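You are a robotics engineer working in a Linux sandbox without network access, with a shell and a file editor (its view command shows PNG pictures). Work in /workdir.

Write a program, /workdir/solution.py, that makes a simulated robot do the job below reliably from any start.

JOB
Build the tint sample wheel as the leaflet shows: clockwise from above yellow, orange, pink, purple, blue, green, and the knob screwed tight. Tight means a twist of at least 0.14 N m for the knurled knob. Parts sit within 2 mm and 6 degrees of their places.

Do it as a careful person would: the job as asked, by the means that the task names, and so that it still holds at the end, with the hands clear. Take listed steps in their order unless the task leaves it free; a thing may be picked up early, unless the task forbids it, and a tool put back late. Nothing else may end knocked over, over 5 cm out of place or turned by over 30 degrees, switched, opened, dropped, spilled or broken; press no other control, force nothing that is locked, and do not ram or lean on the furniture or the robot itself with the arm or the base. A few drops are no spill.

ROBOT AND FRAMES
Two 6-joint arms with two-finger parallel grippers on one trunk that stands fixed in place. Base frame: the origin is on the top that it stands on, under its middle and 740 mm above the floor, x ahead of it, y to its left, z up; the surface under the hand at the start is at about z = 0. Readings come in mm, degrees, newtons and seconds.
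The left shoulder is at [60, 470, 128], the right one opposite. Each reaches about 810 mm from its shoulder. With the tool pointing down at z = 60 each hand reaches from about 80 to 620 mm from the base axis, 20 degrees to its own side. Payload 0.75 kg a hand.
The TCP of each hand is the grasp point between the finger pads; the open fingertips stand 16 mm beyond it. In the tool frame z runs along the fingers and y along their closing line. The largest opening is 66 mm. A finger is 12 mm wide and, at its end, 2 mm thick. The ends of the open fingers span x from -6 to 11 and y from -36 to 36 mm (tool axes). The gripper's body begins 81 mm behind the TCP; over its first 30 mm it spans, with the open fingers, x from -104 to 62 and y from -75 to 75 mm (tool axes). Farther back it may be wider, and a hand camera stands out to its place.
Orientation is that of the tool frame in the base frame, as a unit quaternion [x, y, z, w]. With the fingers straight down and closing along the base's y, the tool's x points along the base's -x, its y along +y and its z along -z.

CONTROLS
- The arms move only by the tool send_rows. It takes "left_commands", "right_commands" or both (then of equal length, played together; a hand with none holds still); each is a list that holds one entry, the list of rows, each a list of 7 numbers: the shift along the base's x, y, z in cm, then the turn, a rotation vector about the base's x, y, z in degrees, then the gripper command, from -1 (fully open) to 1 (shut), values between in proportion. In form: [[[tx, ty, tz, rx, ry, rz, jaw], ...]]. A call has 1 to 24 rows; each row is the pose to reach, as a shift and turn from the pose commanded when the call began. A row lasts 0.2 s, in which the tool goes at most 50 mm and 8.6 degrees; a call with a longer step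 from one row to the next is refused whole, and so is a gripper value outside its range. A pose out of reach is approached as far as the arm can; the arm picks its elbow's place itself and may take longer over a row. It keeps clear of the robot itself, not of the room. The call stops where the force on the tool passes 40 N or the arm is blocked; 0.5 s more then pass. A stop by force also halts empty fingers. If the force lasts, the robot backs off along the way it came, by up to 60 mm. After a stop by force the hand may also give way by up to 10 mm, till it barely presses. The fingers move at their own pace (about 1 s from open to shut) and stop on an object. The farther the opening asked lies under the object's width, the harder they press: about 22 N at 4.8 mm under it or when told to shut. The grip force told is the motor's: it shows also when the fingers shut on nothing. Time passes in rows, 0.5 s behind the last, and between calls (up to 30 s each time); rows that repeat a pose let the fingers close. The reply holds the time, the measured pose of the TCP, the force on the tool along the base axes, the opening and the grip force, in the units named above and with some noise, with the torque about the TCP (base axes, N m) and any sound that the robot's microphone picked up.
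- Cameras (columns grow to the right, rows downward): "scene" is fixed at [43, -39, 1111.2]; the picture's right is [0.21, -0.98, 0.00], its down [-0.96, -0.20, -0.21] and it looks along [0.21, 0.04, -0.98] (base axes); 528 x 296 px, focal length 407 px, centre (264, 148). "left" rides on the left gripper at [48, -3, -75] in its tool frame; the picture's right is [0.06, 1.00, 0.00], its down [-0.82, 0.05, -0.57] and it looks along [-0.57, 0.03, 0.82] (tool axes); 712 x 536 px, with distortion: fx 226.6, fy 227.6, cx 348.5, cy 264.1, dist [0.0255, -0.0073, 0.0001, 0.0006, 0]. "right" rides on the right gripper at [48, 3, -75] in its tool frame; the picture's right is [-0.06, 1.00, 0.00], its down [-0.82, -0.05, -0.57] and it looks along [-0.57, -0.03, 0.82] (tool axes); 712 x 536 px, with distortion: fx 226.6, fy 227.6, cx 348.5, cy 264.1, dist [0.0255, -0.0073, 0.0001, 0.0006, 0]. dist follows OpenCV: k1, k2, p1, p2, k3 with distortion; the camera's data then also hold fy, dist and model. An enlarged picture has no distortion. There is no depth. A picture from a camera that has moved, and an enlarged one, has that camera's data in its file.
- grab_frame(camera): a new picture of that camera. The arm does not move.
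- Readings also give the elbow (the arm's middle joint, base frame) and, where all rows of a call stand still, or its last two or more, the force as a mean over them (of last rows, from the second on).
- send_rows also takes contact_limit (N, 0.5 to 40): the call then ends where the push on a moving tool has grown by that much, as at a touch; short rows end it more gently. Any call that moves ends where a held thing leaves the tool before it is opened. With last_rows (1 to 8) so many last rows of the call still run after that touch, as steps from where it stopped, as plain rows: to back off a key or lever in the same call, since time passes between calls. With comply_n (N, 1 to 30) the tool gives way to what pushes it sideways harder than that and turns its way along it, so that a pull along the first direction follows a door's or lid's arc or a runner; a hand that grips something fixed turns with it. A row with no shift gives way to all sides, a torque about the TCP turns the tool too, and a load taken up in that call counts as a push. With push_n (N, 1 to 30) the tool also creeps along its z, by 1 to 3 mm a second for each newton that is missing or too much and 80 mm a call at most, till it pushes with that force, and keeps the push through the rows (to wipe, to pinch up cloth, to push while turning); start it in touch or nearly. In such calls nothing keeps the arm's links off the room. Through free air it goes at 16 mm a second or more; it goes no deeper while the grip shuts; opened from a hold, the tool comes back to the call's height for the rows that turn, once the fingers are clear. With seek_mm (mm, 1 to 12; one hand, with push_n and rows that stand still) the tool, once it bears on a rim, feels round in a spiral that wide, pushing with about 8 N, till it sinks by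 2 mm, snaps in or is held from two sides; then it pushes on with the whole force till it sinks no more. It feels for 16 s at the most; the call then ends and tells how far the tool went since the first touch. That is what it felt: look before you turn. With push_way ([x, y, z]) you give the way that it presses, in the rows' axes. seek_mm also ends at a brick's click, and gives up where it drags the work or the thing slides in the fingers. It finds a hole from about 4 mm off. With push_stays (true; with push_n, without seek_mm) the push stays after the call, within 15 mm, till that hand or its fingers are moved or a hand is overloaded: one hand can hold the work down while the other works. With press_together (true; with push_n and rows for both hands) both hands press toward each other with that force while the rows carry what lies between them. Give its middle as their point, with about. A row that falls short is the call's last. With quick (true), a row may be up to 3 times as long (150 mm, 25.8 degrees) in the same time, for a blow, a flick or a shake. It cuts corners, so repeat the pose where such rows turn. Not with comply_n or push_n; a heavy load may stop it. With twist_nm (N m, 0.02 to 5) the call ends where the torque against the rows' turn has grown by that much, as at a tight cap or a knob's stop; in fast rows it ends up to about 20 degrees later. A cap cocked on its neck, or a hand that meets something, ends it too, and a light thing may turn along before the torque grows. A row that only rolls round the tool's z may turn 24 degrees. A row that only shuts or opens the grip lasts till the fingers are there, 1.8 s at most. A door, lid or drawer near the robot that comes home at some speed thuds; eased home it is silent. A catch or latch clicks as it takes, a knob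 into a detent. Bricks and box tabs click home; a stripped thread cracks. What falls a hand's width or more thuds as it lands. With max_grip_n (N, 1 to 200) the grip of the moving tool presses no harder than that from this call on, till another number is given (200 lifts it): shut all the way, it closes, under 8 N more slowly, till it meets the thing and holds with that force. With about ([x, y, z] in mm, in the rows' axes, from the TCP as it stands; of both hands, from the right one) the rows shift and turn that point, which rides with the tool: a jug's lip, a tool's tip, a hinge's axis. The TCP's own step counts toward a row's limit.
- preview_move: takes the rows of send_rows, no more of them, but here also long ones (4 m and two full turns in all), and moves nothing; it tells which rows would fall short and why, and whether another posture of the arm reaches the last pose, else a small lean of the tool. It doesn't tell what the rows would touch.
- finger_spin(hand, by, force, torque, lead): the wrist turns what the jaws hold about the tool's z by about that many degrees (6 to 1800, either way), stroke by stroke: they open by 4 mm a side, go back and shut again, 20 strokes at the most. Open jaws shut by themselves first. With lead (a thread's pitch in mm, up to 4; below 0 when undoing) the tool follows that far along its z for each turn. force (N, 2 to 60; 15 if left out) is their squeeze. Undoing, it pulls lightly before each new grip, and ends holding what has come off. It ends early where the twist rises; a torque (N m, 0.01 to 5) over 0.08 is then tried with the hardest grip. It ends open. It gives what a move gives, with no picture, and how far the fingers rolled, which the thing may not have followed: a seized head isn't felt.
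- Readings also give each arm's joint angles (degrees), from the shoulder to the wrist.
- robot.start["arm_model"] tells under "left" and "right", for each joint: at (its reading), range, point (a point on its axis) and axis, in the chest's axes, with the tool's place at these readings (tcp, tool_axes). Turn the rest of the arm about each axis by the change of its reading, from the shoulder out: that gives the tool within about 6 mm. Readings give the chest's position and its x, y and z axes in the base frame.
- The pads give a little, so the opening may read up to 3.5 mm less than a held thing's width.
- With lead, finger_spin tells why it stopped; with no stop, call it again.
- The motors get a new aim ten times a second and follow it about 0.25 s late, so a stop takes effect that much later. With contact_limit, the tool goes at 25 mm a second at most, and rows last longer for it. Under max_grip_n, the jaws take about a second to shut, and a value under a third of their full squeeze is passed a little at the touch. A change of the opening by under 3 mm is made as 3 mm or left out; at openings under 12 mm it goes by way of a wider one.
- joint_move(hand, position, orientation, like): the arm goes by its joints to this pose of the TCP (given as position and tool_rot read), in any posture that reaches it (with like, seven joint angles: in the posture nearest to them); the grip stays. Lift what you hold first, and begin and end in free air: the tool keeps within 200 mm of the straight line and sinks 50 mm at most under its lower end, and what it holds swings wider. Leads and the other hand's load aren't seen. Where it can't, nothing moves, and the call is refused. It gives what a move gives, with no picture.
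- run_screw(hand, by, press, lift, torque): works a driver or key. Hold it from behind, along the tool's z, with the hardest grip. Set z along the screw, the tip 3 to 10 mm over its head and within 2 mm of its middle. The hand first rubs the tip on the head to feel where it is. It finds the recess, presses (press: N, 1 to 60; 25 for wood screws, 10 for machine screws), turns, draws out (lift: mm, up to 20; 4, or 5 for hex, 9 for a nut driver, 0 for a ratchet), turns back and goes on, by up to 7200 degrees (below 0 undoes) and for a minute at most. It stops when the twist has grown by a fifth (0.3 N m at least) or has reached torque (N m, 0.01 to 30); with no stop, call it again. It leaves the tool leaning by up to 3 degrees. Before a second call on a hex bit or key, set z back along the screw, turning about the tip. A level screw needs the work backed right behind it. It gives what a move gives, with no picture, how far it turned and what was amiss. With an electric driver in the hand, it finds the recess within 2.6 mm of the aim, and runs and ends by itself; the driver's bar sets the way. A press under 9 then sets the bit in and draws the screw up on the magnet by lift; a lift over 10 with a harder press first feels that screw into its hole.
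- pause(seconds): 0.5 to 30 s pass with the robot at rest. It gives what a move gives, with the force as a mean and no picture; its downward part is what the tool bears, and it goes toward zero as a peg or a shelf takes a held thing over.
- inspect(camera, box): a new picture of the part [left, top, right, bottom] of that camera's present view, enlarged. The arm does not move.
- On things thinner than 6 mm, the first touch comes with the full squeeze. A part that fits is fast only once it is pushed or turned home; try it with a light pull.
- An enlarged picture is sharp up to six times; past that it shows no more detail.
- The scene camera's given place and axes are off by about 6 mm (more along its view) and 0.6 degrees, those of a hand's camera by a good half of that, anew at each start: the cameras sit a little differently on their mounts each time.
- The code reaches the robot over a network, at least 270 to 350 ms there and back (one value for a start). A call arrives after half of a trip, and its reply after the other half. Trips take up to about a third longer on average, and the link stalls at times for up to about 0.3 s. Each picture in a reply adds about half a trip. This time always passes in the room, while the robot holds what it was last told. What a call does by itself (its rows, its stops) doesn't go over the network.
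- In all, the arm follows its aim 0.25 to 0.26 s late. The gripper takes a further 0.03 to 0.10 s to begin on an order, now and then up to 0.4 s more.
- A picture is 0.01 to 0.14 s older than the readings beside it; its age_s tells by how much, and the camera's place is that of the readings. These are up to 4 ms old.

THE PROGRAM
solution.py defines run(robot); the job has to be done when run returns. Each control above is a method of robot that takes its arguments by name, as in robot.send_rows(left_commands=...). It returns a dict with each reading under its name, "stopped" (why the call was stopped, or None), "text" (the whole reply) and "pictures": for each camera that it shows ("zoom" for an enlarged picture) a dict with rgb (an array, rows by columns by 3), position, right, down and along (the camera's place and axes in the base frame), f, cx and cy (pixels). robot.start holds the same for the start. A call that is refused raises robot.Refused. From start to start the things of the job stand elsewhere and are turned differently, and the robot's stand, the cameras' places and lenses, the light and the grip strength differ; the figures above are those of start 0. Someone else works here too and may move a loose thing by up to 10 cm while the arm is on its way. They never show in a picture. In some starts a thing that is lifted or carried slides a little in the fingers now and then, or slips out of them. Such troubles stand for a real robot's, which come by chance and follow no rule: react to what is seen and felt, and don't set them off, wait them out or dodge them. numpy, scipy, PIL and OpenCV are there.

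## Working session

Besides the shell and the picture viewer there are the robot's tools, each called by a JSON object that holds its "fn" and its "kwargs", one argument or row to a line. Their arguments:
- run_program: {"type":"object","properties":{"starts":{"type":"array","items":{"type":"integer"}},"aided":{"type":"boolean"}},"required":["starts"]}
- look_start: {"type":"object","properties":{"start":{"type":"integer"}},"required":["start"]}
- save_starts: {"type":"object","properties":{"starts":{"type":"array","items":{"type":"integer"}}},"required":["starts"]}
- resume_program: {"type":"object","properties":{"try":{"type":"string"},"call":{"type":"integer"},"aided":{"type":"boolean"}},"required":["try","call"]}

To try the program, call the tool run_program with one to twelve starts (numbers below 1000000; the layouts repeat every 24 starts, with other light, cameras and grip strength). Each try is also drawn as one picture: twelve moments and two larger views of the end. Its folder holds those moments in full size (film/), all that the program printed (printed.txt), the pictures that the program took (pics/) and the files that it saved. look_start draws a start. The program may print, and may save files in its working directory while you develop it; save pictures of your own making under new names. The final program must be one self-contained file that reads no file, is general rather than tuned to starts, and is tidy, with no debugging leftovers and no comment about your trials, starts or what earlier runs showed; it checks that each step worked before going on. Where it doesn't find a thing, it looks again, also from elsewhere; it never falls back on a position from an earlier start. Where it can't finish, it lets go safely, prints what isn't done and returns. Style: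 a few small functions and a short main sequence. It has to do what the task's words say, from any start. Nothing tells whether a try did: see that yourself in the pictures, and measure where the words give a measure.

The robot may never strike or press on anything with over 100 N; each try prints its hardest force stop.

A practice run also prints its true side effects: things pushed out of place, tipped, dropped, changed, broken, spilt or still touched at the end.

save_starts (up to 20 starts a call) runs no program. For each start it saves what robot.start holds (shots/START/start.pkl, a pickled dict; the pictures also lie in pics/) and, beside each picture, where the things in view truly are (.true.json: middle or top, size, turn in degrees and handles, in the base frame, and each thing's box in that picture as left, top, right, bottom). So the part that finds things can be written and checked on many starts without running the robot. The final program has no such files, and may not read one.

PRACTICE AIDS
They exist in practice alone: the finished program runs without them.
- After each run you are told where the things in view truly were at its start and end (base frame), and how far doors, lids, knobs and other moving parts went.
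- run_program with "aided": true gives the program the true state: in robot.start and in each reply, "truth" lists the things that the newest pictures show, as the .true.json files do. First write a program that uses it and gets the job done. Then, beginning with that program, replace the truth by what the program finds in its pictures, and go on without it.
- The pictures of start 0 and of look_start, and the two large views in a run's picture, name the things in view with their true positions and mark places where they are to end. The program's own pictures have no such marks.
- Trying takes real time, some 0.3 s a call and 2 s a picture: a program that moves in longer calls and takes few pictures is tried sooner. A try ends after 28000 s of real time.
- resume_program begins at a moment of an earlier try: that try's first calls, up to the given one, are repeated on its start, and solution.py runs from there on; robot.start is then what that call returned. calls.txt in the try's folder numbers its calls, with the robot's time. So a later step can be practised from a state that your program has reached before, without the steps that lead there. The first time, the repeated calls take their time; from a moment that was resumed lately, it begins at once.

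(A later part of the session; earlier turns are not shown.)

```bash
cd /workdir && cat src/d_arm.py src/e_calibrate.py src/f_plan.py
```

```text
# ---------------------------------------------------------------- the arms

JOINTS = [0, 1, 3, 4, 5, 6]
SLACK = np.array([0.3, 0.6, 0.3, 0.2, 0.15, 0.3])  # how far friction keeps each joint behind its aim


class Arm:
    """An arm with its hand and camera. Its poses are the readings put right by self.errors."""

    def __init__(self, robot, hand):
        self.robot, self.hand, self.side = robot, hand, 1 if hand == "left" else -1
        model, chest = robot.start["arm_model"][hand], np.array(robot.start["chest position"])
        self.zero, self.limits, self.axes, self.pivots = (
            np.array(model[key], float)[JOINTS] for key in ("at", "range", "axis", "point"))
        self.axes /= norm(self.axes)[:, None]
        self.pivots += chest
        self.shoulder = self.pivots[1]
        self.home = from_axes(model["tcp"] + chest, model["tool_axes"])
        self.errors = np.zeros(15)  # of the six joints, the camera's mount (6) and the base (height, two tilts)
        self.shift = np.zeros(3)  # makes both arms agree on where the foot is
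        self.lag, self.jaw, self.load, self.overviews = np.zeros(6), -1.0, None, []
        self.lean = 20 if hand == "left" else 0
        self.read(robot.start)
        self.lens = robot.start["pictures"][hand]
        self.mount = inv(self.chain(self.joints)[0]) @ camera_pose(self.lens)

    def read(self, reply):
        joints = np.array(reply[self.hand + "_joint angles"])[JOINTS]
        pose, slope = self.chain(joints)
        self.joints = joints + np.linalg.pinv(slope[:3]) @ (reply[self.hand + "_position"] - pose[:3, 3])
        self.width = reply[self.hand + "_width"]
        return reply

    def chain(self, joints):
        """The pose that the motors would report at these joint angles, and its Jacobian."""
        pose, axes, pivots = np.eye(4), [], []
        for axis, pivot, turn in zip(self.axes, self.pivots, joints - self.zero):
            axes.append(pose[:3, :3] @ axis)
            pivots.append(apply(pose, pivot))
            link = frame(turn=axis * turn)
            pose = pose @ at(link, pivot - apply(link, pivot))
        pose = pose @ self.home
        return pose, np.hstack([np.radians(np.cross(axes, pose[:3, 3] - pivots)), axes]).T

    def elbow_room(self, joints):
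        """How much farther the elbow may swing outwards, where a wall may stand."""
        first, second = (frame(turn=turn) for turn in self.axes[:2] * (joints - self.zero)[:2, None])
        return 75 - self.side * apply(first @ second, self.pivots[2] - self.shoulder)[1]

    def solve(self, goal, joints):
        for _ in range(25):
            pose, slope = self.chain(joints)
            miss = gap(pose, goal)
            if abs(miss).max() < 0.005:
                break
            change = np.linalg.solve(slope.T @ slope + 0.002 * np.eye(6), slope.T @ miss)
            joints = joints + change / max(1, abs(change).max() / 25)
        return joints

    @property
    def base(self):
        place = self.shoulder + self.shift + self.errors[12] * UP
        return frame(place, [*self.errors[13:15], 0]) @ frame(-self.shoulder)

    @property
    def eye(self):
        """The camera's pose in the tool's frame."""
        return moved(self.mount, self.errors[6:9], self.errors[9:12])

    @property
    def tool(self):
        return self.tool_at(self.joints)

    def tool_at(self, joints):
        return self.base @ self.chain(joints + self.errors[:6])[0]

    def joints_for(self, pose, near=None):
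        """Joint angles for a pose, elbow up and wrist bent down unless others are near; None if out of reach."""
        goal = inv(self.base) @ pose
        if near is None:
            way = bearing(apply(pose, [0, 0, -200]) - self.shoulder)
            roll = (bearing(pose[:3, 1]) - 90 - way + 180) % 360 - 180
            near = np.array([-self.side * way, 0, 95, 0, 80, self.side * roll])
        joints = self.solve(goal, near + self.errors[:6])
        if abs(gap(self.chain(joints)[0], goal)).max() < 0.05:
            return joints - self.errors[:6]

    def play(self, path, **options):
        """Move through a list of joint angles, making up for the friction where a joint turns back."""
        start, first, lag = self.chain(self.joints + self.lag)[0], self.joints, self.lag
        rows = []
        for before, joints in zip([first, *path], path):
            way = np.sign(joints - before) * (abs(joints - before) > 0.004)
            lag = np.where(way != 0, way * np.maximum(way * lag, 0.5 * SLACK), lag)
            step = gap(start, self.chain(joints + lag)[0])
            rows.append([*(step[:3] / 10).tolist(), *step[3:].tolist(), self.jaw])
        reply = self.read(self.robot.send_rows(**{self.hand + "_commands": [rows]}, **options))
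        slid = (abs(self.joints - first) > 0.15) & (np.sign(self.joints - first) == np.sign(lag))
        self.lag = np.where(slid, np.sign(lag) * SLACK, np.clip(lag + path[-1] - self.joints, -SLACK, SLACK))
        return reply

    def route(self, pose, pace):
        """Joint angles along a straight line to the pose, easing in and out."""
        start, first, last = self.tool, self.joints, self.joints_for(pose)
        if last is None:
            raise Trouble("a pose is out of reach")
        length = max(norm(gap(start, pose)[:3]) / pace, abs(last - first).max() / 6, norm(gap(start, pose)[3:]) / 6)
        for count in range(int(1.4 * length) + 1, 200, 3):
            path = []
            for share in 0.5 - 0.5 * np.cos(np.linspace(0, np.pi, count + 1)[1:]):
                blend = first + share * (last - first)
                joints = self.joints_for(at(self.tool_at(blend), start[:3, 3] + share * gap(start, pose)[:3]), blend)
                path.append(blend if joints is None else joints)
            poses = [start] + [self.tool_at(joints) for joints in path]
            if all(norm(step[:3]) < 38 and norm(step[3:]) < 6.5 for step in map(gap, poses, poses[1:])):
                return path
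        raise Trouble("there is no smooth way to a pose")

    def follow(self, path):
        stopped = self.play(path)["stopped"]
        if stopped:
            raise Trouble(f"a move was cut short ({stopped})")

    def go(self, pose, pace=35):
        path = self.route(pose, pace)
        if min(map(self.elbow_room, path)) < min(0, self.elbow_room(self.joints) - 2):
            raise Trouble("there is no room for the elbow")
        for leg in np.array_split(path + path[-1:], len(path) // 22 + 1):
            self.follow(leg)

    def bend(self, joints, tip, point):
        """Joint angles that bring a tip of the tool to a point without the two stickiest joints."""
        slope = np.linalg.pinv(self.chain(joints)[1][:3, 2:5], 0.03)
        for _ in range(4):
            joints = joints + np.r_[0, 0, slope @ (point - apply(self.tool_at(joints), tip)), 0]
        return joints

    def lower(self, goal, tip, height):
        """Come down the last bit of height in steps that keep a tip in line; give the height left over."""
        point, pressed = apply(goal, tip), []
        self.go(self.tool_at(self.bend(self.joints_for(goal), tip, point + height * UP)))
        for _ in range(14):
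            *aside, left = apply(self.tool, tip) - point
            if left < 0.7 or len(pressed) == 4:
                break
            step = min(left, 1.5 if pressed or norm(aside) > 0.9 else 3)
            aim = self.bend(self.joints, tip, point + (left - step) * UP)
            self.follow([(self.joints + aim) / 2, aim, aim])
            sunk = left - (apply(self.tool, tip) - point)[2]
            pressed = pressed + [step] if sunk < 0.4 else []
        return (apply(self.tool, tip) - point)[2]

    def open_to(self, width):
        self.jaw = float(np.clip(1 - width / 33, -1, 1))
        self.play([self.joints] * 2)

    def look(self, point, radius, *hiding):
        """An enlarged picture of what lies within a radius of a point, behind the things that hide some of it."""
        local = apply(inv(self.tool @ self.eye), point + radius * np.vstack([np.eye(3), -np.eye(3)]) * [1, 1, 0.5])
        size = np.array(self.lens["rgb"].shape[1::-1])
        pixels = self.lens["f"] * local[:, :2] / np.maximum(local[:, 2:], 20) + [self.lens["cx"], self.lens["cy"]]
        half = np.minimum(max((np.ptp(pixels, axis=0) / size).max() * 1.1, 1 / 6), 1) * size / 2
        middle = np.clip((pixels.min(0) + pixels.max(0)) / 2, half, size - half)
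        box = [int(value) for value in (*(middle - half), *(middle + half))]
        picture = self.robot.inspect(camera=self.hand, box=box)["pictures"]["zoom"]
        joints = self.solve(camera_pose(picture) @ inv(self.mount), self.joints)
        view = View(picture, self.tool_at(joints) @ self.eye, self.screen(), hiding)
        view.joints = joints
        return view

    def screen(self):
        """A test for points that the fingers hide from the camera as the hand stands now."""
        into_tool, eye, half = inv(self.tool), self.eye[:3, 3], self.width / 2

        def hidden(points):
            ray = apply(into_tool, points) - eye
            share = (np.sign(ray[..., 1]) * half - eye[1]) / (ray[..., 1] + 1e-9)
            x, back = eye[0] + share * ray[..., 0], 17 - eye[2] - share * ray[..., 2]
            return (share < 1) & (back > 0) & (x < 10 + 0.42 * back) & (x > -4 - 0.3 * back)
        return hidden


def camera_pose(picture):
    return from_axes(picture["position"], [picture["right"], picture["down"], picture["along"]])


# ---------------------------------------------------------------- calibration

def vantage(point, distance, turned):
    """The tool pose, turned like the given one, that shows a point clear of the fingers."""
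    return at(turned, point - turned[:3, :3] @ [48 - 0.1 * distance, 0, distance - 75])


def adjust(arm, sightings, fingers, foot):
    """Fit the arm's errors and the foot's place to all edges seen so far; give the place and the mean miss."""
    spread = np.r_[0.01, [2] * 5, [4] * 3, [0.5] * 3, 3, 0.6, 0.6, 30, 30]

    def misses(values):
        arm.errors, result = values[:15], []
        for view, (points, normals, found) in sightings + fingers:
            tool = arm.tool_at(view.joints)
            view.pose = tool @ arm.eye
            points = points + foot + [*values[15:], 0] if len(result) < len(sightings) else apply(tool, points)
            result.append(((view.pixels(points) - found) * normals).sum(1) / view.scale(points[0]))
        return np.concatenate(result)

    values = least_squares(lambda values: np.r_[misses(values) / 0.3, 2 * values / spread], np.r_[arm.errors, 0, 0],
                           loss="soft_l1", x_scale=spread, ftol=1e-4).x
    return foot + [*values[15:], 0], abs(misses(values)).mean()


def calibrate(arm, foot):
    """Work out the arm's errors from pictures of the foot and of its own fingertips; give the foot's place."""
    way, sightings = bearing(foot - arm.shoulder), []
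    for distance, aside, lean, roll, spin in [(250, 0, 0, 0, 0), (210, 45, 0, 0, 0), (210, 0, 0, 0, 60),
                                              (210, 0, 0, 15, 0), (210, 0, 20, 0, 0), (210, -45, 0, 0, 0),
                                              (210, 0, 0, -15, 0), (210, 0, 0, 0, -60), (210, 0, 0, 0, 0)]:
        turned = pointing(foot, way, arm.lean + lean) @ frame(turn=(roll, 0, 0)) @ frame(turn=(0, 0, spin))
        arm.go(vantage(foot + aside * compass(way + 90), distance, turned))
        doubt = 12 if len(sightings) > 2 else 30
        view = arm.look(foot, 55 + doubt)
        guesses = [frame(foot + height * UP) for height in np.arange(-doubt / 2, doubt / 2 + 1, 3)]
        _, support, edges = locate(view, FOOT, guesses, doubt)
        if support > 0.6:
            sightings.append((view, edges))
            foot, _ = adjust(arm, sightings, [], foot)
    if len(sightings) < 7:
        raise Trouble("the foot was not seen often enough")
    view = arm.look(apply(arm.tool, [0, 0, 10]), 48)
    view.screen = None
    _, support, edges = refine(view, Fingertips(), arm.tool, firm=[0.05] * 3 + [3] * 3)
    foot, miss = adjust(arm, sightings, [(view, edges)] if support > 0.5 else [], foot)
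    if miss > 0.35:
        raise Trouble("the pictures of the foot disagree")
    return foot
# ---------------------------------------------------------------- choosing poses

CROSSING = 140  # the height at which a hand carries a part clear of the post
BODY = np.array([(-104, -75, -111), (62, 75, -81)])  # the gripper's body, from corner to corner
HULL = [*itertools.product(*BODY.T), *itertools.product((-45, 45), (-45, 45), [-230])]


def strain(arm, pose):
    """How near a pose comes to the joints' limits and to the room: 0 if easy, over 100 if not to be used."""
    joints = arm.joints_for(pose)
    if joints is None:
        return np.inf
    hull = apply(pose, HULL)
    x, y, z = (hull - STAND.home).T
    floor = z - 20 - 30 * (norm((hull - STAND.pose[:3, 3])[:, :2]) < 130)
    leaflet = np.maximum(160 + 0.36 * z - x, abs(y + 40) - 260)
    uprights = [*np.outer(range(50, 400, 50), UP), apply(STAND.pose, POST_TOP * UP), arm.shoulder]
    uprights = apply(inv(pose), uprights)
    margins = np.r_[joints - arm.limits[:, 0], arm.limits[:, 1] - joints, 2 * (joints[[2, 4]] - [20, 8]),
                    floor, 595 - abs(hull[:, 1]), arm.elbow_room(joints) - 8, leaflet,
                    norm(uprights - np.clip(uprights, *BODY)) - ([20] * 7 + [5, 45])]
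    return 100 * np.exp(-margins.min() / 6) + 2 * ((joints[[3, 5]] / 90) ** 2).sum()


def outward(arm, pose):
    """The shift away from the shoulder that lets the hand rise without the elbow swinging back."""
    offset = (apply(pose, [0, 0, -200]) - arm.shoulder) * [1, 1, 0]
    return offset * max(0, 270 / norm(offset) - 1)


def above(arm, pose):
    """The pose lifted clear of what lies around it."""
    return moved(pose, max(0, (75 if outward(arm, pose).any() else CROSSING) - pose[2, 3]) * UP)


def effort(arm, pose):
    return strain(arm, pose) + strain(arm, above(arm, pose))


def easiest(arm, poses, extra=0):
    costs = np.array([effort(arm, pose) for pose in poses]) + extra
    if not costs.min() < 250:
        raise Trouble("there is no room for the hand")
    return poses[costs.argmin()]


def travel(arm, pose):
    """Up, out, across, in and down."""
    start, end = (moved(each, outward(arm, each) + max(0, CROSSING - each[2, 3]) * UP) for each in (arm.tool, pose))
    for stop in (above(arm, arm.tool), start, end, above(arm, pose), pose):
        if abs(gap(arm.tool, stop)).max() > 8:
            arm.go(stop)


def park(arm):
    travel(arm, pointing((335, 440 * arm.side, 250), 0))


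def view_from_above(arm, point, distance, radius, *hiding):
    """Go where a point is seen a little from the side, and take a picture."""
    way = bearing(point - arm.shoulder)
    turns = list(itertools.product(range(-140, 141, 35), (20, 10, 0)))
    poses = [vantage(point, distance, pointing(point, way + yaw, lean)) for yaw, lean in turns]
    travel(arm, easiest(arm, poses, [abs(lean - 20) + 4 * CHANCE.random() for _, lean in turns]))
    return arm.look(point, radius, *hiding)
```

```bash
cd /workdir && cat src/g_search.py src/h_handle.py src/i_main.py dev/log.py dev/close.py
```

```text
# ---------------------------------------------------------------- finding the parts

STATIONS = [[(300, 420), (290, 240), (270, 70)],
            [(380, 470), (350, 310), (230, 170), (330, 120)]]  # x, and y towards the arm's own side


def likeness(part, rgb):
    """How well colours suit a part, from 0 to 1."""
    hue, saturation, value = np.moveaxis(cv2.cvtColor(np.float32(rgb) / 255, cv2.COLOR_RGB2HSV), -1, 0)
    if part.hue is not None:
        return np.exp(-(((hue - part.hue + 180) % 360 - 180) / 18) ** 2) * np.clip(saturation / 0.5, 0, 1) ** 2
    return np.exp(-(saturation / 0.25) ** 2 - ((value - part.shade) / 0.35) ** 2)


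def candidates(view, part):
    """Places in an overview with a closed contour of the part's size and colour, and their scores."""
    step = max(1.0, part.radius / 25)
    grid = np.moveaxis(np.mgrid[20:620:step, -600:600:step, 20:21], 0, -1)[:, :, 0]
    seen, pixels = view.shows(grid), view.pixels(grid)
    dy, dx = (cv2.Sobel(sample(view.tone, pixels), cv2.CV_32F, *way) / 8 for way in ((1, 0), (0, 1)))
    size, rims = int(1.25 * part.radius / step) + 1, []
    for x, y, _ in compass(np.arange(0, 360, 22.5)):
        across, along = norm(dx * x + dy * y), norm(dy * x - dx * y)
        edge = np.where(seen, np.maximum(across - along, 0) / (across + 6), 0.2).astype(np.float32)
        ends = np.rint(size + np.outer([0.8, 1.2], [y, x]) * part.radius / step).astype(int)
        spoke = cv2.line(np.zeros((2 * size + 1,) * 2, np.uint8), *ends.tolist(), 1)
        rims.append(cv2.dilate(edge, spoke, borderType=cv2.BORDER_REPLICATE))
    colour = cv2.blur(likeness(part, sample(view.rgb, pixels)) * seen, (int(1.3 * size),) * 2)
    score = np.sort(rims, axis=0)[1:10].mean(0) * colour * seen
    peaks = (score == cv2.dilate(score, np.ones((2 * size,) * 2))) & (score > 0.02)
    return list(zip(score[peaks], grid[peaks]))


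def overview(arm, x, y):
    point = np.array([x, y * arm.side, 0.0])
    travel(arm, vantage(point, 350, pointing(point, -90 * arm.side)))
    return arm.look(point, 180, *[STAND] * (STAND.pose is not None))


def leads(arm, part):
    """Places to look for a part: where it was last, then what old and ever newer overviews suggest."""
    if part.pose is not None:
        yield part.middle()
    for stations in [None] * bool(arm.overviews) + STATIONS:
        if stations:
            arm.overviews = [overview(arm, x, y) for x, y in stations]
        found = sorted((each for view in arm.overviews for each in candidates(view, part)), key=lambda each: -each[0])
        tried = []
        for score, spot in found:
            if score > 0.4 * found[0][0] and all(norm(spot - other) > 25 for other in tried):
                tried.append(spot)
                yield spot
                if len(tried) == (4 if stations else 2):
                    break


def postures(part, spot):
    """The ways in which a part may be resting at a spot."""
    tilts = [(0, 0), (180, 0)] + [(tilt, way) for tilt in (12, 24, 35) for way in range(0, 360, 30)]
    tilts += [(90, way) for way in range(0, 360, 12)] * (part.radius < 25)
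    turns = [frame(turn=tilt * compass(way)) for tilt, way in tilts]
    turns = [frame(turn=(0, 0, yaw)) for yaw in range(0, 60, 6)] if part.holes else turns
    on_stand = int(norm((spot - STAND.pose[:3, 3])[:2]) < 95)
    return [at(turn, (spot - part.middle(turn)) * [1, 1, 0] + (level - part.lowest(turn)) * UP) for turn in turns
            for level in ([0, 9, 18] + [36, 44, 54, 70] * on_stand if turn[2, 2] > 0.99 else [0] + [44] * on_stand)]


def looks_right(view, part, pose):
    """Whether the face of the part at this pose has the part's colour."""
    face = np.linspace(0.45, 0.9, 6)[:, None, None] * part.width / 2 * compass(np.arange(0, 360, 15)) + part.height * UP
    colours = sample(view.rgb, view.pixels(apply(pose, face)))
    rivals = [likeness(lens, colours).mean() for lens in LENSES if lens is not part]
    return likeness(part, colours).mean() > max(0.1, *rivals)


def find(arm, part):
    """Search for a part and measure its pose; give the picture that shows it."""
    for spot in leads(arm, part):
        highest = POST_TOP + 5 if norm((spot - STAND.pose[:3, 3])[:2]) < 110 else 26
        try:
            view = view_from_above(arm, spot, 165 + part.radius, part.radius + 30, STAND)
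        except Trouble:
            continue
        pose, support, _ = locate(view, part, postures(part, spot), 24,
                                  lambda pose: -5 < part.lowest(pose) < highest and looks_right(view, part, pose))
        if support > 0.6:
            part.pose = pose
            return view
    raise Trouble("it was not found")


def sight_stand(view, reach):
    """Measure the stand anew, if the picture shows it."""
    yaws = range(-24, 25, 6) if STAND.holes else [0]
    pose, support, edges = locate(view, STAND, [STAND.pose @ frame(turn=(0, 0, yaw)) for yaw in yaws], reach,
                                  lambda pose: abs(pose[2, 3]) < 3.5 and pose[2, 2] > 0.998, [0.05] * 3 + [1, 1, 0.05])
    if support < 0.5 or len(edges[0]) < 60:
        return False
    STAND.pose = pose
    return True


def find_stand(arm):
    for reach in (20, 60, 110):
        if sight_stand(view_from_above(arm, apply(STAND.pose, 30 * UP), 240 + reach, 95 + reach), reach):
            return
    raise Trouble("the stand was not found")


def prepare(arm):
    """Find the foot and calibrate the arm on it."""
    for spot in leads(arm, FOOT):
        try:
            foot = calibrate(arm, spot * [1, 1, 0])
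        except Trouble:
            arm.errors = np.zeros(15)
            continue
        if STAND.pose is None:
            FOOT.pose, STAND.pose, STAND.home = frame(foot), frame(foot), foot
        arm.shift = STAND.home - foot
        for view in arm.overviews:
            view.pose = arm.tool_at(view.joints) @ arm.eye
        return
    raise Trouble("the foot was not found")
# ---------------------------------------------------------------- handling the parts

PAD = np.array([2.5, 0, 11])  # the middle of the pads that comes to bear, in the tool's frame
YAWS = range(0, 360, 15)


def place_of(part):
    """Where a part belongs, in the stand's frame."""
    return part.seat * UP + (HOLES[LENSES.index(part)] if part in LENSES else 0)


def ends(part):
    """The part's pose with x along its slope; also end over end, where that makes no difference."""
    if part.holes:
        return [part.pose]
    axis = part.pose[:3, 2]
    poses = [(part.pose[:3, 3], axis), (apply(part.pose, part.height * UP), -axis)][:3 - len(part.tiers)]
    return [frame(origin, swing(UP, axis) * (np.radians(angle(UP, axis)) * part.radius > 1.5))
            @ frame(turn=(0, 0, bearing(axis))) for origin, axis in poses]


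def grip(part, yaw, lean):
    """The tool's pose in the frame of a part that it holds."""
    turned = pointing((0, 0, 0), yaw, lean)
    height = part.floor + abs(compass(lean)) @ [5, 5.5, 0]
    return at(turned, height * UP - apply(turned, PAD * [part is not KNOB, 1, 1]))


def seatings(part, load):
    """The tool poses that would put a part, held like this, in its place."""
    return [frame(apply(STAND.pose, place_of(part)), (0, 0, yaw)) @ inv(load) for yaw in YAWS]


def placing_effort(arm, part, load):
    slant = angle(load[:3, 2], -UP)
    if slant > (5 if part is KNOB else 35):
        return np.inf
    return min(effort(arm, pose) for pose in seatings(part, load)[::2]) + 0.1 * slant


def plan_grasp(arm, part, view, opening):
    """The grasp that best keeps the fingers off other things and lets the hand go on to the stand."""
    clutter, poses, costs = clutter_map(view, part), [], []
    prints = np.mgrid[-6:12, part.width / 2 + 2:opening / 2 + 6, 16:17].reshape(3, -1).T
    prints = np.array([prints, prints * [1, -1, 1]])
    for lean in (0, 10, -10, 20, -20, 30, -45, 60, 90, -90):
        onward = min(placing_effort(arm, part, inv(grip(part, 0, lean))), 60 + 0.8 * abs(lean))
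        for end, yaw in itertools.product(ends(part), YAWS):
            pose = end @ grip(part, yaw, lean)
            tips = apply(pose, [(3, opening / 2, 16), (3, -opening / 2, 16)])
            if pose[2, 2] < -0.69 and tips[:, 2].min() > part.lowest(part.pose) - 1:
                crowded = sample(clutter, view.pixels(apply(pose, prints))).mean()
                poses.append(pose)
                costs.append(onward + 300 * pose[2, 1] ** 2 + 200 * crowded + 3 * CHANCE.random())
    if not poses:
        raise Trouble("it lies upside down")
    return easiest(arm, poses, costs)


def pick(arm, part, view):
    opening = min(66, part.width + 18)
    goal = plan_grasp(arm, part, view, opening)
    arm.open_to(opening)
    travel(arm, moved(goal, 40 * UP))
    pose, support, _ = locate(arm.look(part.middle(), part.radius + 12, STAND), part, [part.pose], 8)
    if support < 0.55:
        raise Trouble("it is no longer where it was")
    goal, part.pose = moved(goal, part.middle(pose) - part.middle()), pose
    if arm.lower(goal, PAD, 12) > 3:
        raise Trouble("the fingers met something")
    arm.open_to(0)
    if not -4.5 < arm.width - part.width < 2.5:
        raise Trouble("the fingers did not close on it")
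    arm.load = inv(arm.tool) @ min(ends(part), key=lambda end: end[:3, 2] @ goal[:3, 2])
    arm.go(above(arm, arm.tool), pace=20)


def measure_load(arm, part):
    """See how the part sits in the fingers."""
    if arm.width < part.width / 2:
        raise Trouble("it slipped from the fingers")
    view = arm.look(part.middle(arm.tool @ arm.load), part.radius + 8)
    guesses = [arm.tool @ frame(PAD + slide * UP, (0, tilt, 0)) @ frame(-PAD) @ arm.load
               for tilt in range(-20, 21, 10) for slide in (-3, 0, 3, 6)]
    part.pose, support, _ = locate(view, part, guesses, 6)
    if support < 0.5:
        raise Trouble("it cannot be made out in the fingers")
    arm.load = inv(arm.tool) @ part.pose


def release(arm, part):
    part.pose, arm.load = arm.tool @ arm.load, None
    arm.open_to(part.width + 10)
    arm.go(above(arm, arm.tool), pace=20)


def set_down(arm, part):
    """Stand the part on a free spot between the robot and the stand; lay it there, if it can't be turned upright."""
    stand = STAND.pose[:3, 3] * [1, 1, 0]
    spots = stand + 165 * compass(bearing(-stand) + np.arange(-40, 41, 10))
    view = view_from_above(arm, spots[4], 260, 150)
    room = np.mgrid[-1:1:15j, -1:1:15j, 0:1].reshape(3, -1).T * (part.radius + 25)
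    crowded = sample(clutter_map(view), view.pixels(spots[:, None] + room)).mean(1)
    spot = spots[(crowded + 0.02 * CHANCE.random(len(spots))).argmin()]
    closing = frame(turn=(0, 0, bearing(inv(arm.load)[:3, 1]) - 90))
    poses, costs = [], []
    for tilt, yaw in itertools.product((0, 8, -8, 16, -16, 90, -90), YAWS):
        turned = frame(turn=(0, 0, yaw)) @ frame(turn=(0, tilt, 0)) @ inv(closing)
        poses.append(at(turned, spot - part.lowest(turned) * UP) @ inv(arm.load))
        costs.append(abs(tilt) + 20 * CHANCE.random())
    goal = easiest(arm, poses, costs)
    travel(arm, moved(goal, 30 * UP))
    arm.lower(goal, arm.load[:3, 3], 14)
    release(arm, part)


def insert(arm, part):
    """Line the part up over its hole or the post and lower it in. Gives the tool's pose with the part seated."""
    mouth, depth = (part.seat + 5, 6.5) if part in LENSES else (POST_TOP, 2 if part is KNOB else 6)
    for _ in range(4):
        travel(arm, moved(easiest(arm, seatings(part, arm.load)), (mouth + 24 - part.seat) * UP))
        measure_load(arm, part)
        if placing_effort(arm, part, arm.load) > 150:
            raise Trouble("it has turned in the fingers")
        view = arm.look(apply(STAND.pose, 30 * UP), 100 if STAND.holes else 65, part)
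        if not sight_stand(view, 8) and part is not WHEEL:
            raise Trouble("the stand is no longer where it was")
        level = moved(part.pose, turn=swing(part.pose[:3, 2], STAND.pose[:3, 2]))
        entry, seat = (at(level, apply(STAND.pose, place_of(part) + rise * UP)) @ inv(arm.load)
                       for rise in (mouth - depth - part.seat, 0))
        if arm.lower(entry, arm.load[:3, 3], depth + 7) < 3.3:
            return seat
    raise Trouble("it does not go in")


def tighten(arm):
    for _ in range(6):
        reply = arm.read(arm.robot.finger_spin(hand=arm.hand, by=1800, force=15, torque=0.2, lead=1.25))
        print(reply["text"][:600])
        if reply["stopped"]:
            break


def put_in_place(arm, part):
    seat = insert(arm, part)
    if part is KNOB:
        tighten(arm)
    elif part not in LENSES:
        arm.go(seat, pace=10)
    release(arm, part)
    STAND.places[part] = place_of(part)


def is_seated(arm, part):
    """Look whether a part that was put on the stand sits where it belongs."""
    if STAND.places.pop(part, None) is None:
        return False
    if part is WHEEL:
        STAND.pose = STAND.pose @ frame(turn=(0, 0, (bearing(inv(STAND.pose)[:3, :3] @ part.pose[:3, 0]) + 30) % 60 - 30))
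    STAND.places[part] = place_of(part)
    found = sight_stand(view_from_above(arm, apply(STAND.pose, 35 * UP), 225, 100 if STAND.holes else 65), 10)
    seat = STAND.pose @ frame(STAND.places.pop(part))
    view = arm.look(part.middle(seat), part.radius + 10, STAND)
    pose, support, _ = locate(view, part, [seat], 3, lambda pose: looks_right(view, part, pose))
    if found and support > 0.5 and norm(part.middle(pose) - part.middle(seat)) < 2.2 \
            and np.radians(angle(pose[:3, 2], seat[:3, 2])) * part.radius < 1.6:
        STAND.places[part] = place_of(part)
    return part in STAND.places


def back_off(arm, part):
    """Put down whatever the hand holds and raise it."""
    if arm.load is not None and arm.width > 8:
        set_down(arm, part)
    arm.load = None
    arm.open_to(min(66, part.width + 10))
    travel(arm, above(arm, arm.tool))


def mount(arm, part):
    """Fetch a part and fit it, until it is seen to sit in its place."""
    for _ in range(8):
        try:
            if is_seated(arm, part):
                return
            pick(arm, part, find(arm, part))
            if placing_effort(arm, part, arm.load) < 120:
                put_in_place(arm, part)
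            else:
                measure_load(arm, part)
                set_down(arm, part)
        except Trouble as trouble:
            print(f"{part.name}: {trouble}")
            back_off(arm, part)
            find_stand(arm)
    raise Trouble(f"the {part.name} could not be fitted")
def run(robot):
    left, right = Arm(robot, "left"), Arm(robot, "right")
    try:
        park(left)
        prepare(right)
        park(right)
        prepare(left)
        for part in (SLEEVE, WHEEL):
            mount(left, part)
        park(left)
        for part in (*LENSES, KEEPER, WASHER, KNOB):
            mount(right, part)
        park(right)
    except (Trouble, robot.Refused) as trouble:
        print(f"Stopped: {trouble}. Not fitted: {', '.join(part.name for part in PARTS if part not in STAND.places)}.")
import pickle,traceback,time as _time
np.set_printoptions(precision=2,suppress=True,linewidth=200)
LOG=open('log.txt','w')
N=[0];T=[0];D=[];TRUTH={};LAST=[None];TAG=['']
def log(*a): print(f'[{N[0]}]',*a,file=LOG,flush=True)
class Spy:
    def __init__(s,r): s.r=r
    def __getattr__(s,k):
        f=getattr(s.r,k)
        if k in('start','Refused'): return f
        def g(**kw):
            r=LAST[0]=f(**kw);N[0]+=1
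            for t in r.get('truth') or []: TRUTH[t['name']]=t
            if r.get('stopped'): log('STOPPED',k,r['stopped'],r['text'][:150].replace('\n',' '),r['right_elbow'],r['right_position'],r['left_position'])
            elif k not in('send_rows','inspect','grab_frame'): log(k,kw,r['text'][:900])
            elif k=='send_rows' and any(w in r['text'] for w in('sound','heard','thud','click','short')): log('TEXT',r['text'][:700])
            return r
        return g
def short(x):
    if isinstance(x,(Part,)): return x.name
    if isinstance(x,Arm): return x.hand
    if isinstance(x,Stand): return 'STAND'
    if isinstance(x,np.ndarray) and x.shape==(4,4): return f'<{x[:3,3]} z{x[:3,2]}>'
    if isinstance(x,(View,)): return 'view'
    if isinstance(x,(float,np.floating)): return f'{x:.2f}'
    if isinstance(x,(list,tuple)): return f'[{len(x)}]'
    return str(x)[:60]
def wrap(name):
    f=globals()[name]
    def g(*a,**k):
        TAG.append(name);log('>',name,*map(short,a))
        try: r=f(*a,**k)
        except Exception as e: log('!',name,repr(e));raise
        finally: TAG.pop()
        if r is not None and not isinstance(r,View): log('<',name,short(r))
        return r
    globals()[name]=g
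for _n in 'prepare calibrate find find_stand pick plan_grasp measure_load set_down insert is_seated back_off mount release tighten'.split():
    if _n in globals(): wrap(_n)
_locate=locate
def locate(view,part,guesses,reach,*a,**k):
    r=_locate(view,part,guesses,reach,*a,**k)
    if TAG[-1]!='calibrate' or r[1]<0.7:
        g=guesses[len(guesses)//2]
        log('   locate',short(part),f'sup {r[1]:.2f} n {len(r[2][0]) if r[2] else 0}',short(r[0]),'' if r[0] is None or len(guesses)>25 else f'd {gap(g,r[0])}')
        im=view.rgb.copy()
        if r[0] is not None:
            for u in view.pixels(apply(r[0],view.outline(part,r[0])[0])): cv2.circle(im,tuple(int(x) for x in u.round()),1,(255,0,0),-1)
        cv2.imwrite(f'v{N[0]:03d}_{TAG[-1]}.jpg',im[...,::-1],[1,85])
        D.append(dict(n=N[0],tag=TAG[-1],part=short(part),jpg=cv2.imencode('.jpg',view.rgb,[1,97])[1],f=view.focal,c=view.centre,cam=view.pose,tool=getattr(view,'tool',None),width=getattr(view,'width',66),guesses=guesses,reach=reach,out=r[0],
            stand=(STAND.pose,{p.name:v for p,v in STAND.places.items()}),hiding=[(short(h),h.pose) for h in view.hiding]))
    return r
_look=Arm.look
def look(s,*a):
    v=_look(s,*a);v.tool=s.tool;v.width=s.width;return v
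Arm.look=look
_adj=adjust
def adjust(arm,s,f,foot):
    o=_adj(arm,s,f,foot)
    if f: log('   adjust',len(s),len(f),arm.errors,o)
    return o
_lower=Arm.lower;_follow=Arm.follow;TIP=[None]
def lower(s,goal,tip,*a,**k):
    TIP[0]=(tip,apply(goal,tip),goal)
    try: r=_lower(s,goal,tip,*a,**k)
    finally: TIP[0]=None
    log('   lower ->',short(r),'tilt',gap(goal,s.tool)[3:],'joints',s.joints.round(0));return r
def follow(s,path,*a,**k):
    r=_follow(s,path,*a,**k)
    if TIP[0]: log('      ',apply(s.tool,TIP[0][0])-TIP[0][1],'F',np.array(LAST[0][s.hand+'_force']))
    return r
Arm.lower=lower;Arm.follow=follow
_open=Arm.open_to
def open_to(s,w):
    _open(s,w);log('   open_to',short(float(w)),'->',s.width)
Arm.open_to=open_to
_run=run
def run(robot):
    try: _run(Spy(robot))
    except Exception: log(traceback.format_exc());print(traceback.format_exc()[-400:])
    pickle.dump(D,open('d.pkl','wb'))
    print('calls',N[0],'cpu',round(_time.process_time()))
_o2=Arm.open_to;PART=[None]
_pick=pick
def pick(arm,part,view):
    PART[0]=part;return _pick(arm,part,view)
def open_to(s,w):
    p=PART[0]
    if w==0:
        TAG.append('preclose');z=s.tool[2,3];locate(s.look(p.middle(),p.radius+8),p,[p.pose],4);TAG.pop()
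    _o2(s,w)
    if w==0:
        TAG.append('closed');log('   sank',s.tool[2,3]-z);locate(s.look(p.middle(),p.radius+8),p,[p.pose],4);TAG.pop()
Arm.open_to=open_to
```

```bash
cd /workdir && ls runs/ && for s in 0 1 3; do echo == $s; grep -n "tighten\|finger_spin" runs/017_start$s/log.txt | cut -c1-200 | head -30; done; cat runs/017_start0/printed.txt | head -60
```

```text
002_start0
003_start0
004_start0
004_start11
004_start2
005_start0
006_start0
007_start0
008_start0
009_start0
009_start1
009_start2
009_start3
010_start0
011_start0
012_start0
013_start0
013_start1
013_start2
013_start3
014_start0
015_start0
016_start0
016_start1
016_start2
016_start3
017_start0
017_start1
017_start3
== 0
466:[486] > tighten right
467:[487] STOPPED finger_spin the twist at the wrist rose to the torque asked for t: 915.6 left_position: [325.5, 442.2, 253.4] left_tool_rot: [-0.015, 1.0, 0.022, 0.01] left_force: [0.1, -1.0, 0.8] l
== 1
444:[460] > tighten right
445:[461] finger_spin {'hand': 'right', 'by': 1800, 'force': 15, 'torque': 0.2, 'lead': 1.25} t: 933.8
468:[462] finger_spin {'hand': 'right', 'by': 1800, 'force': 15, 'torque': 0.2, 'lead': 1.25} t: 1004.7
491:[463] finger_spin {'hand': 'right', 'by': 1800, 'force': 15, 'torque': 0.2, 'lead': 1.25} t: 1071.2
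514:[464] finger_spin {'hand': 'right', 'by': 1800, 'force': 15, 'torque': 0.2, 'lead': 1.25} t: 1139.9
537:[465] finger_spin {'hand': 'right', 'by': 1800, 'force': 15, 'torque': 0.2, 'lead': 1.25} t: 1211.0
560:[466] STOPPED finger_spin the arm has no room for the strokes t: 1244.8 left_position: [340.4, 436.4, 249.4] left_tool_rot: [0.026, 0.999, -0.022, 0.002] left_force: [0.9, -0.1, 0.1] left_moment: 
617:[501] > tighten right
618:[502] finger_spin {'hand': 'right', 'by': 1800, 'force': 15, 'torque': 0.2, 'lead': 1.25} t: 1385.3
641:[503] finger_spin {'hand': 'right', 'by': 1800, 'force': 15, 'torque': 0.2, 'lead': 1.25} t: 1446.5
664:[504] finger_spin {'hand': 'right', 'by': 1800, 'force': 15, 'torque': 0.2, 'lead': 1.25} t: 1517.3
687:[505] finger_spin {'hand': 'right', 'by': 1800, 'force': 15, 'torque': 0.2, 'lead': 1.25} t: 1579.1
710:[506] STOPPED finger_spin the arm has no room for the strokes t: 1613.8 left_position: [340.4, 436.4, 249.4] left_tool_rot: [0.026, 0.999, -0.022, 0.002] left_force: [-0.2, 0.4, 0.1] left_moment: 
== 3
703:[706] > tighten right
704:[707] finger_spin {'hand': 'right', 'by': 1800, 'force': 15, 'torque': 0.2, 'lead': 1.25} t: 1330.0
727:[708] finger_spin {'hand': 'right', 'by': 1800, 'force': 15, 'torque': 0.2, 'lead': 1.25} t: 1405.8
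750:[709] finger_spin {'hand': 'right', 'by': 1800, 'force': 15, 'torque': 0.2, 'lead': 1.25} t: 1478.0
773:[710] STOPPED finger_spin the arm has no room for the strokes t: 1506.5 left_position: [330.1, 452.5, 254.1] left_tool_rot: [-0.037, 0.999, 0.017, 0.001] left_force: [-0.2, -0.5, -0.1] left_moment
t: 915.6
left_position: [325.5, 442.2, 253.4]
left_tool_rot: [-0.015, 1.0, 0.022, 0.01]
left_force: [0.1, -1.0, 0.8]
left_mean force: [0.05, 0.08, -0.01]
left_moment: [0.0, -0.03, -0.01]
left_width: 40.0
left_grasp_force: 0.2
left_joint angles: [7.9, -17.8, 0.0, 103.8, -2.6, 93.3, 9.4]
left_elbow: [24.8, 474.9, 431.9]
right_position: [359.5, -49.7, 86.1]
right_tool_rot: [0.462, 0.887, -0.006, 0.016]
right_force: [-0.3, -0.3, 0.0]
right_mean force: [-0.63, -0.43, -0.36]
right_moment: [0.04, -0.1, -0.09]
right_width: 42.1
right_grasp_force: 0.1
right_joint angles: [55.2, 35.4, 0.0, 64.6, -1.9, 8
knurled knob: a move was cut short (stopped in row 4 (right hand): the held thing left the tool; the commanded pose is now the measured one)
knurled knob: a move was cut short (stopped in row 4 (right hand): the held thing left the tool; the commanded pose is now the measured one)
knurled knob: a move was cut short (stopped in row 4 (right hand): the held thing left the tool; the commanded pose is now the measured one)
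knurled knob: a move was cut short (stopped in row 4 (right hand): the held thing left the tool; the commanded pose is now the measured one)
knurled knob: a move was cut short (stopped in row 4 (right hand): the held thing left the tool; the commanded pose is now the measured one)
knurled knob: a move was cut short (stopped in row 5 (right hand): the held thing left the tool; the commanded pose is now the measured one)
knurled knob: a move was cut short (stopped in row 4 (right hand): the held thing left the tool; the commanded pose is now the measured one)
Stopped: the knurled knob could not be fitted. Not fitted: knurled knob.
calls 622 cpu 105
```

```bash
cd /workdir && grep -n "finger_spin" runs/017_start1/calls.txt | cut -c1-1200; sed -n '/> tighten/,/> release/p' runs/017_start1/log.txt | head -150
```

```text
461:461 933.8 s finger_spin
462:462 1004.7 s finger_spin
463:463 1071.2 s finger_spin
464:464 1139.9 s finger_spin
465:465 1211.0 s finger_spin
466:466 1244.8 s finger_spin
502:502 1385.3 s finger_spin
503:503 1446.5 s finger_spin
504:504 1517.3 s finger_spin
505:505 1579.1 s finger_spin
506:506 1613.8 s finger_spin
[460] > tighten right
[461] finger_spin {'hand': 'right', 'by': 1800, 'force': 15, 'torque': 0.2, 'lead': 1.25} t: 933.8
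left_position: [340.4, 436.4, 249.4]
left_tool_rot: [0.026, 0.999, -0.022, 0.002]
left_force: [0.3, 0.0, -0.5]
left_mean force: [0.03, 0.02, -0.09]
left_moment: [0.0, 0.0, 0.02]
left_width: 39.4
left_grasp_force: 0.0
left_joint angles: [5.1, -14.7, 0.0, 101.7, 2.5, 92.6, 2.2]
left_elbow: [42.1, 472.1, 433.0]
right_position: [311.9, -48.8, 85.8]
right_tool_rot: [0.847, 0.531, -0.01, 0.009]
right_force: [-0.9, -2.5, 0.4]
right_mean force: [-0.62, -0.39, 1.0]
right_moment: [0.08, -0.05, 0.01]
right_width: 66.0
right_grasp_force: 0.0
right_joint angles: [59.3, 30.7, 0.0, 72.8, -0.4, 77.9, 175.1]
right_elbow: [164.2, -294.1, 356.1]
chest position: [0.0, 0.1, 128.0]
chest axes: [[1.0, 0.0, 0.0], [0.0, 1.0, 0.0], [0.0, 0.0, 1.0]]
fingers rolled: 143.0
strokes: 5
[462] finger_spin {'hand': 'right', 'by': 1800, 'force': 15, 'torque': 0.2, 'lead': 1.25} t: 1004.7
left_position: [340.4, 436.4, 249.4]
left_tool_rot: [0.026, 0.999, -0.022, 0.002]
left_force: [0.7, 0.3, 0.5]
left_mean force: [-0.07, 0.05, -0.18]
left_moment: [0.0, 0.0, 0.03]
left_width: 39.4
left_grasp_force: 0.1
left_joint angles: [5.1, -14.7, 0.0, 101.7, 2.5, 92.6, 2.2]
left_elbow: [42.1, 472.1, 433.0]
right_position: [306.6, -42.0, 74.4]
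right_tool_rot: [0.847, 0.532, -0.023, 0.003]
right_force: [-0.6, 3.6, 3.4]
right_mean force: [-0.21, 5.16, 5.43]
right_moment: [0.06, 0.0, 0.06]
right_width: 65.2
right_grasp_force: 0.0
right_joint angles: [59.7, 32.6, 0.0, 71.8, 1.0, 78.1, 175.1]
right_elbow: [166.9, -287.0, 349.1]
chest position: [0.0, 0.1, 128.0]
chest axes: [[1.0, 0.0, 0.0], [0.0, 1.0, 0.0], [0.0, 0.0, 1.0]]
fingers rolled: 3.0
strokes: 3
[463] finger_spin {'hand': 'right', 'by': 1800, 'force': 15, 'torque': 0.2, 'lead': 1.25} t: 1071.2
left_position: [340.4, 436.4, 249.4]
left_tool_rot: [0.026, 0.999, -0.022, 0.002]
left_force: [0.4, -0.3, -1.0]
left_mean force: [0.12, 0.17, -0.01]
left_moment: [-0.01, 0.01, 0.0]
left_width: 39.4
left_grasp_force: 0.1
left_joint angles: [5.1, -14.7, 0.0, 101.7, 2.5, 92.6, 2.2]
left_elbow: [42.1, 472.1, 433.0]
right_position: [310.2, -45.2, 75.3]
right_tool_rot: [0.85, 0.526, -0.041, 0.008]
right_force: [-2.6, -0.3, 1.4]
right_mean force: [-2.19, 0.63, 3.49]
right_moment: [0.0, 0.04, 0.08]
right_width: 66.0
right_grasp_force: 0.0
right_joint angles: [59.0, 34.0, 0.0, 69.4, 1.4, 81.2, 175.1]
right_elbow: [171.9, -283.9, 344.1]
chest position: [0.0, 0.1, 128.0]
chest axes: [[1.0, 0.0, 0.0], [0.0, 1.0, 0.0], [0.0, 0.0, 1.0]]
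fingers rolled: 3.0
strokes: 3
[464] finger_spin {'hand': 'right', 'by': 1800, 'force': 15, 'torque': 0.2, 'lead': 1.25} t: 1139.9
left_position: [340.4, 436.4, 249.4]
left_tool_rot: [0.026, 0.999, -0.022, 0.002]
left_force: [-0.4, 0.2, -1.5]
left_mean force: [-0.13, -0.07, -0.12]
left_moment: [-0.01, -0.02, 0.04]
left_width: 39.4
left_grasp_force: 0.1
left_joint angles: [5.1, -14.7, 0.0, 101.7, 2.5, 92.6, 2.2]
left_elbow: [42.1, 472.1, 433.0]
right_position: [312.6, -45.5, 75.5]
right_tool_rot: [0.851, 0.524, -0.047, 0.008]
right_force: [-0.2, 1.1, 2.5]
right_mean force: [-1.49, 1.36, 3.78]
right_moment: [-0.04, 0.09, 0.04]
right_width: 65.6
right_grasp_force: 0.1
right_joint angles: [58.6, 34.6, 0.0, 68.2, 1.6, 82.3, 175.1]
right_elbow: [174.0, -283.1, 340.7]
chest position: [0.0, 0.1, 128.0]
chest axes: [[1.0, 0.0, 0.0], [0.0, 1.0, 0.0], [0.0, 0.0, 1.0]]
fingers rolled: 3.0
strokes: 3
[465] finger_spin {'hand': 'right', 'by': 1800, 'force': 15, 'torque': 0.2, 'lead': 1.25} t: 1211.0
left_position: [340.4, 436.4, 249.4]
left_tool_rot: [0.026, 0.999, -0.022, 0.002]
left_force: [-0.8, 0.2, 0.1]
left_mean force: [0.03, -0.06, 0.15]
left_moment: [-0.04, 0.01, -0.01]
left_width: 39.4
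left_grasp_force: 0.0
left_joint angles: [5.1, -14.7, 0.0, 101.7, 2.5, 92.6, 2.2]
left_elbow: [42.1, 472.1, 433.0]
right_position: [304.4, -42.6, 76.2]
right_tool_rot: [0.849, 0.525, -0.061, 0.003]
right_force: [-1.8, 4.6, 5.3]
right_mean force: [-2.28, 1.49, 4.55]
right_moment: [-0.1, -0.08, 0.07]
right_width: 64.8
right_grasp_force: 0.0
right_joint angles: [59.1, 35.1, 0.0, 67.4, 2.9, 83.9, 175.1]
right_elbow: [174.0, -279.9, 338.8]
chest position: [0.0, 0.1, 128.0]
chest axes: [[1.0, 0.0, 0.0001], [0.0, 1.0, 0.0], [-0.0001, 0.0, 1.0]]
fingers rolled: 3.0
strokes: 3
[466] STOPPED finger_spin the arm has no room for the strokes t: 1244.8 left_position: [340.4, 436.4, 249.4] left_tool_rot: [0.026, 0.999, -0.022, 0.002] left_force: [0.9, -0.1, 0.1] left_moment: [0.0, -0.01, -0. [176.0, -281.9, 340.0] [311.5, -47.0, 77.7] [340.4, 436.4, 249.4]
[466] > release right knurled knob
[501] > tighten right
[502] finger_spin {'hand': 'right', 'by': 1800, 'force': 15, 'torque': 0.2, 'lead': 1.25} t: 1385.3
left_position: [340.4, 436.4, 249.4]
left_tool_rot: [0.026, 0.999, -0.022, 0.002]
left_force: [-0.8, 0.5, -0.3]
left_mean force: [-0.06, 0.12, -0.03]
left_moment: [0.0, 0.01, 0.0]
left_width: 39.4
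left_grasp_force: 0.0
left_joint angles: [5.1, -14.7, 0.0, 101.7, 2.5, 92.6, 2.2]
left_elbow: [42.1, 472.1, 433.0]
right_position: [309.6, -55.5, 81.3]
right_tool_rot: [0.844, 0.536, 0.028, -0.002]
right_force: [-1.7, -0.8, 1.6]
right_mean force: [-1.39, -1.94, 0.92]
right_moment: [0.04, -0.02, 0.08]
right_width: 65.4
right_grasp_force: 0.0
right_joint angles: [59.5, 26.5, 0.0, 80.9, -1.4, 69.6, 175.1]
right_elbow: [155.1, -309.0, 370.1]
chest position: [0.0, 0.1, 128.0]
chest axes: [[1.0, 0.0, 0.0], [0.0, 1.0, 0.0], [0.0, 0.0, 1.0]]
fingers rolled: 451.0
strokes: 7
[503] finger_spin {'hand': 'right', 'by': 1800, 'force': 15, 'torque': 0.2, 'lead': 1.25} t: 1446.5
left_position: [340.4, 436.4, 249.4]
left_tool_rot: [0.026, 0.999, -0.022, 0.002]
left_force: [0.2, -0.4, 0.5]
left_mean force: [-0.01, -0.09, 0.05]
left_moment: [-0.01, 0.0, 0.01]
left_width: 39.4
left_grasp_force: 0.2
```

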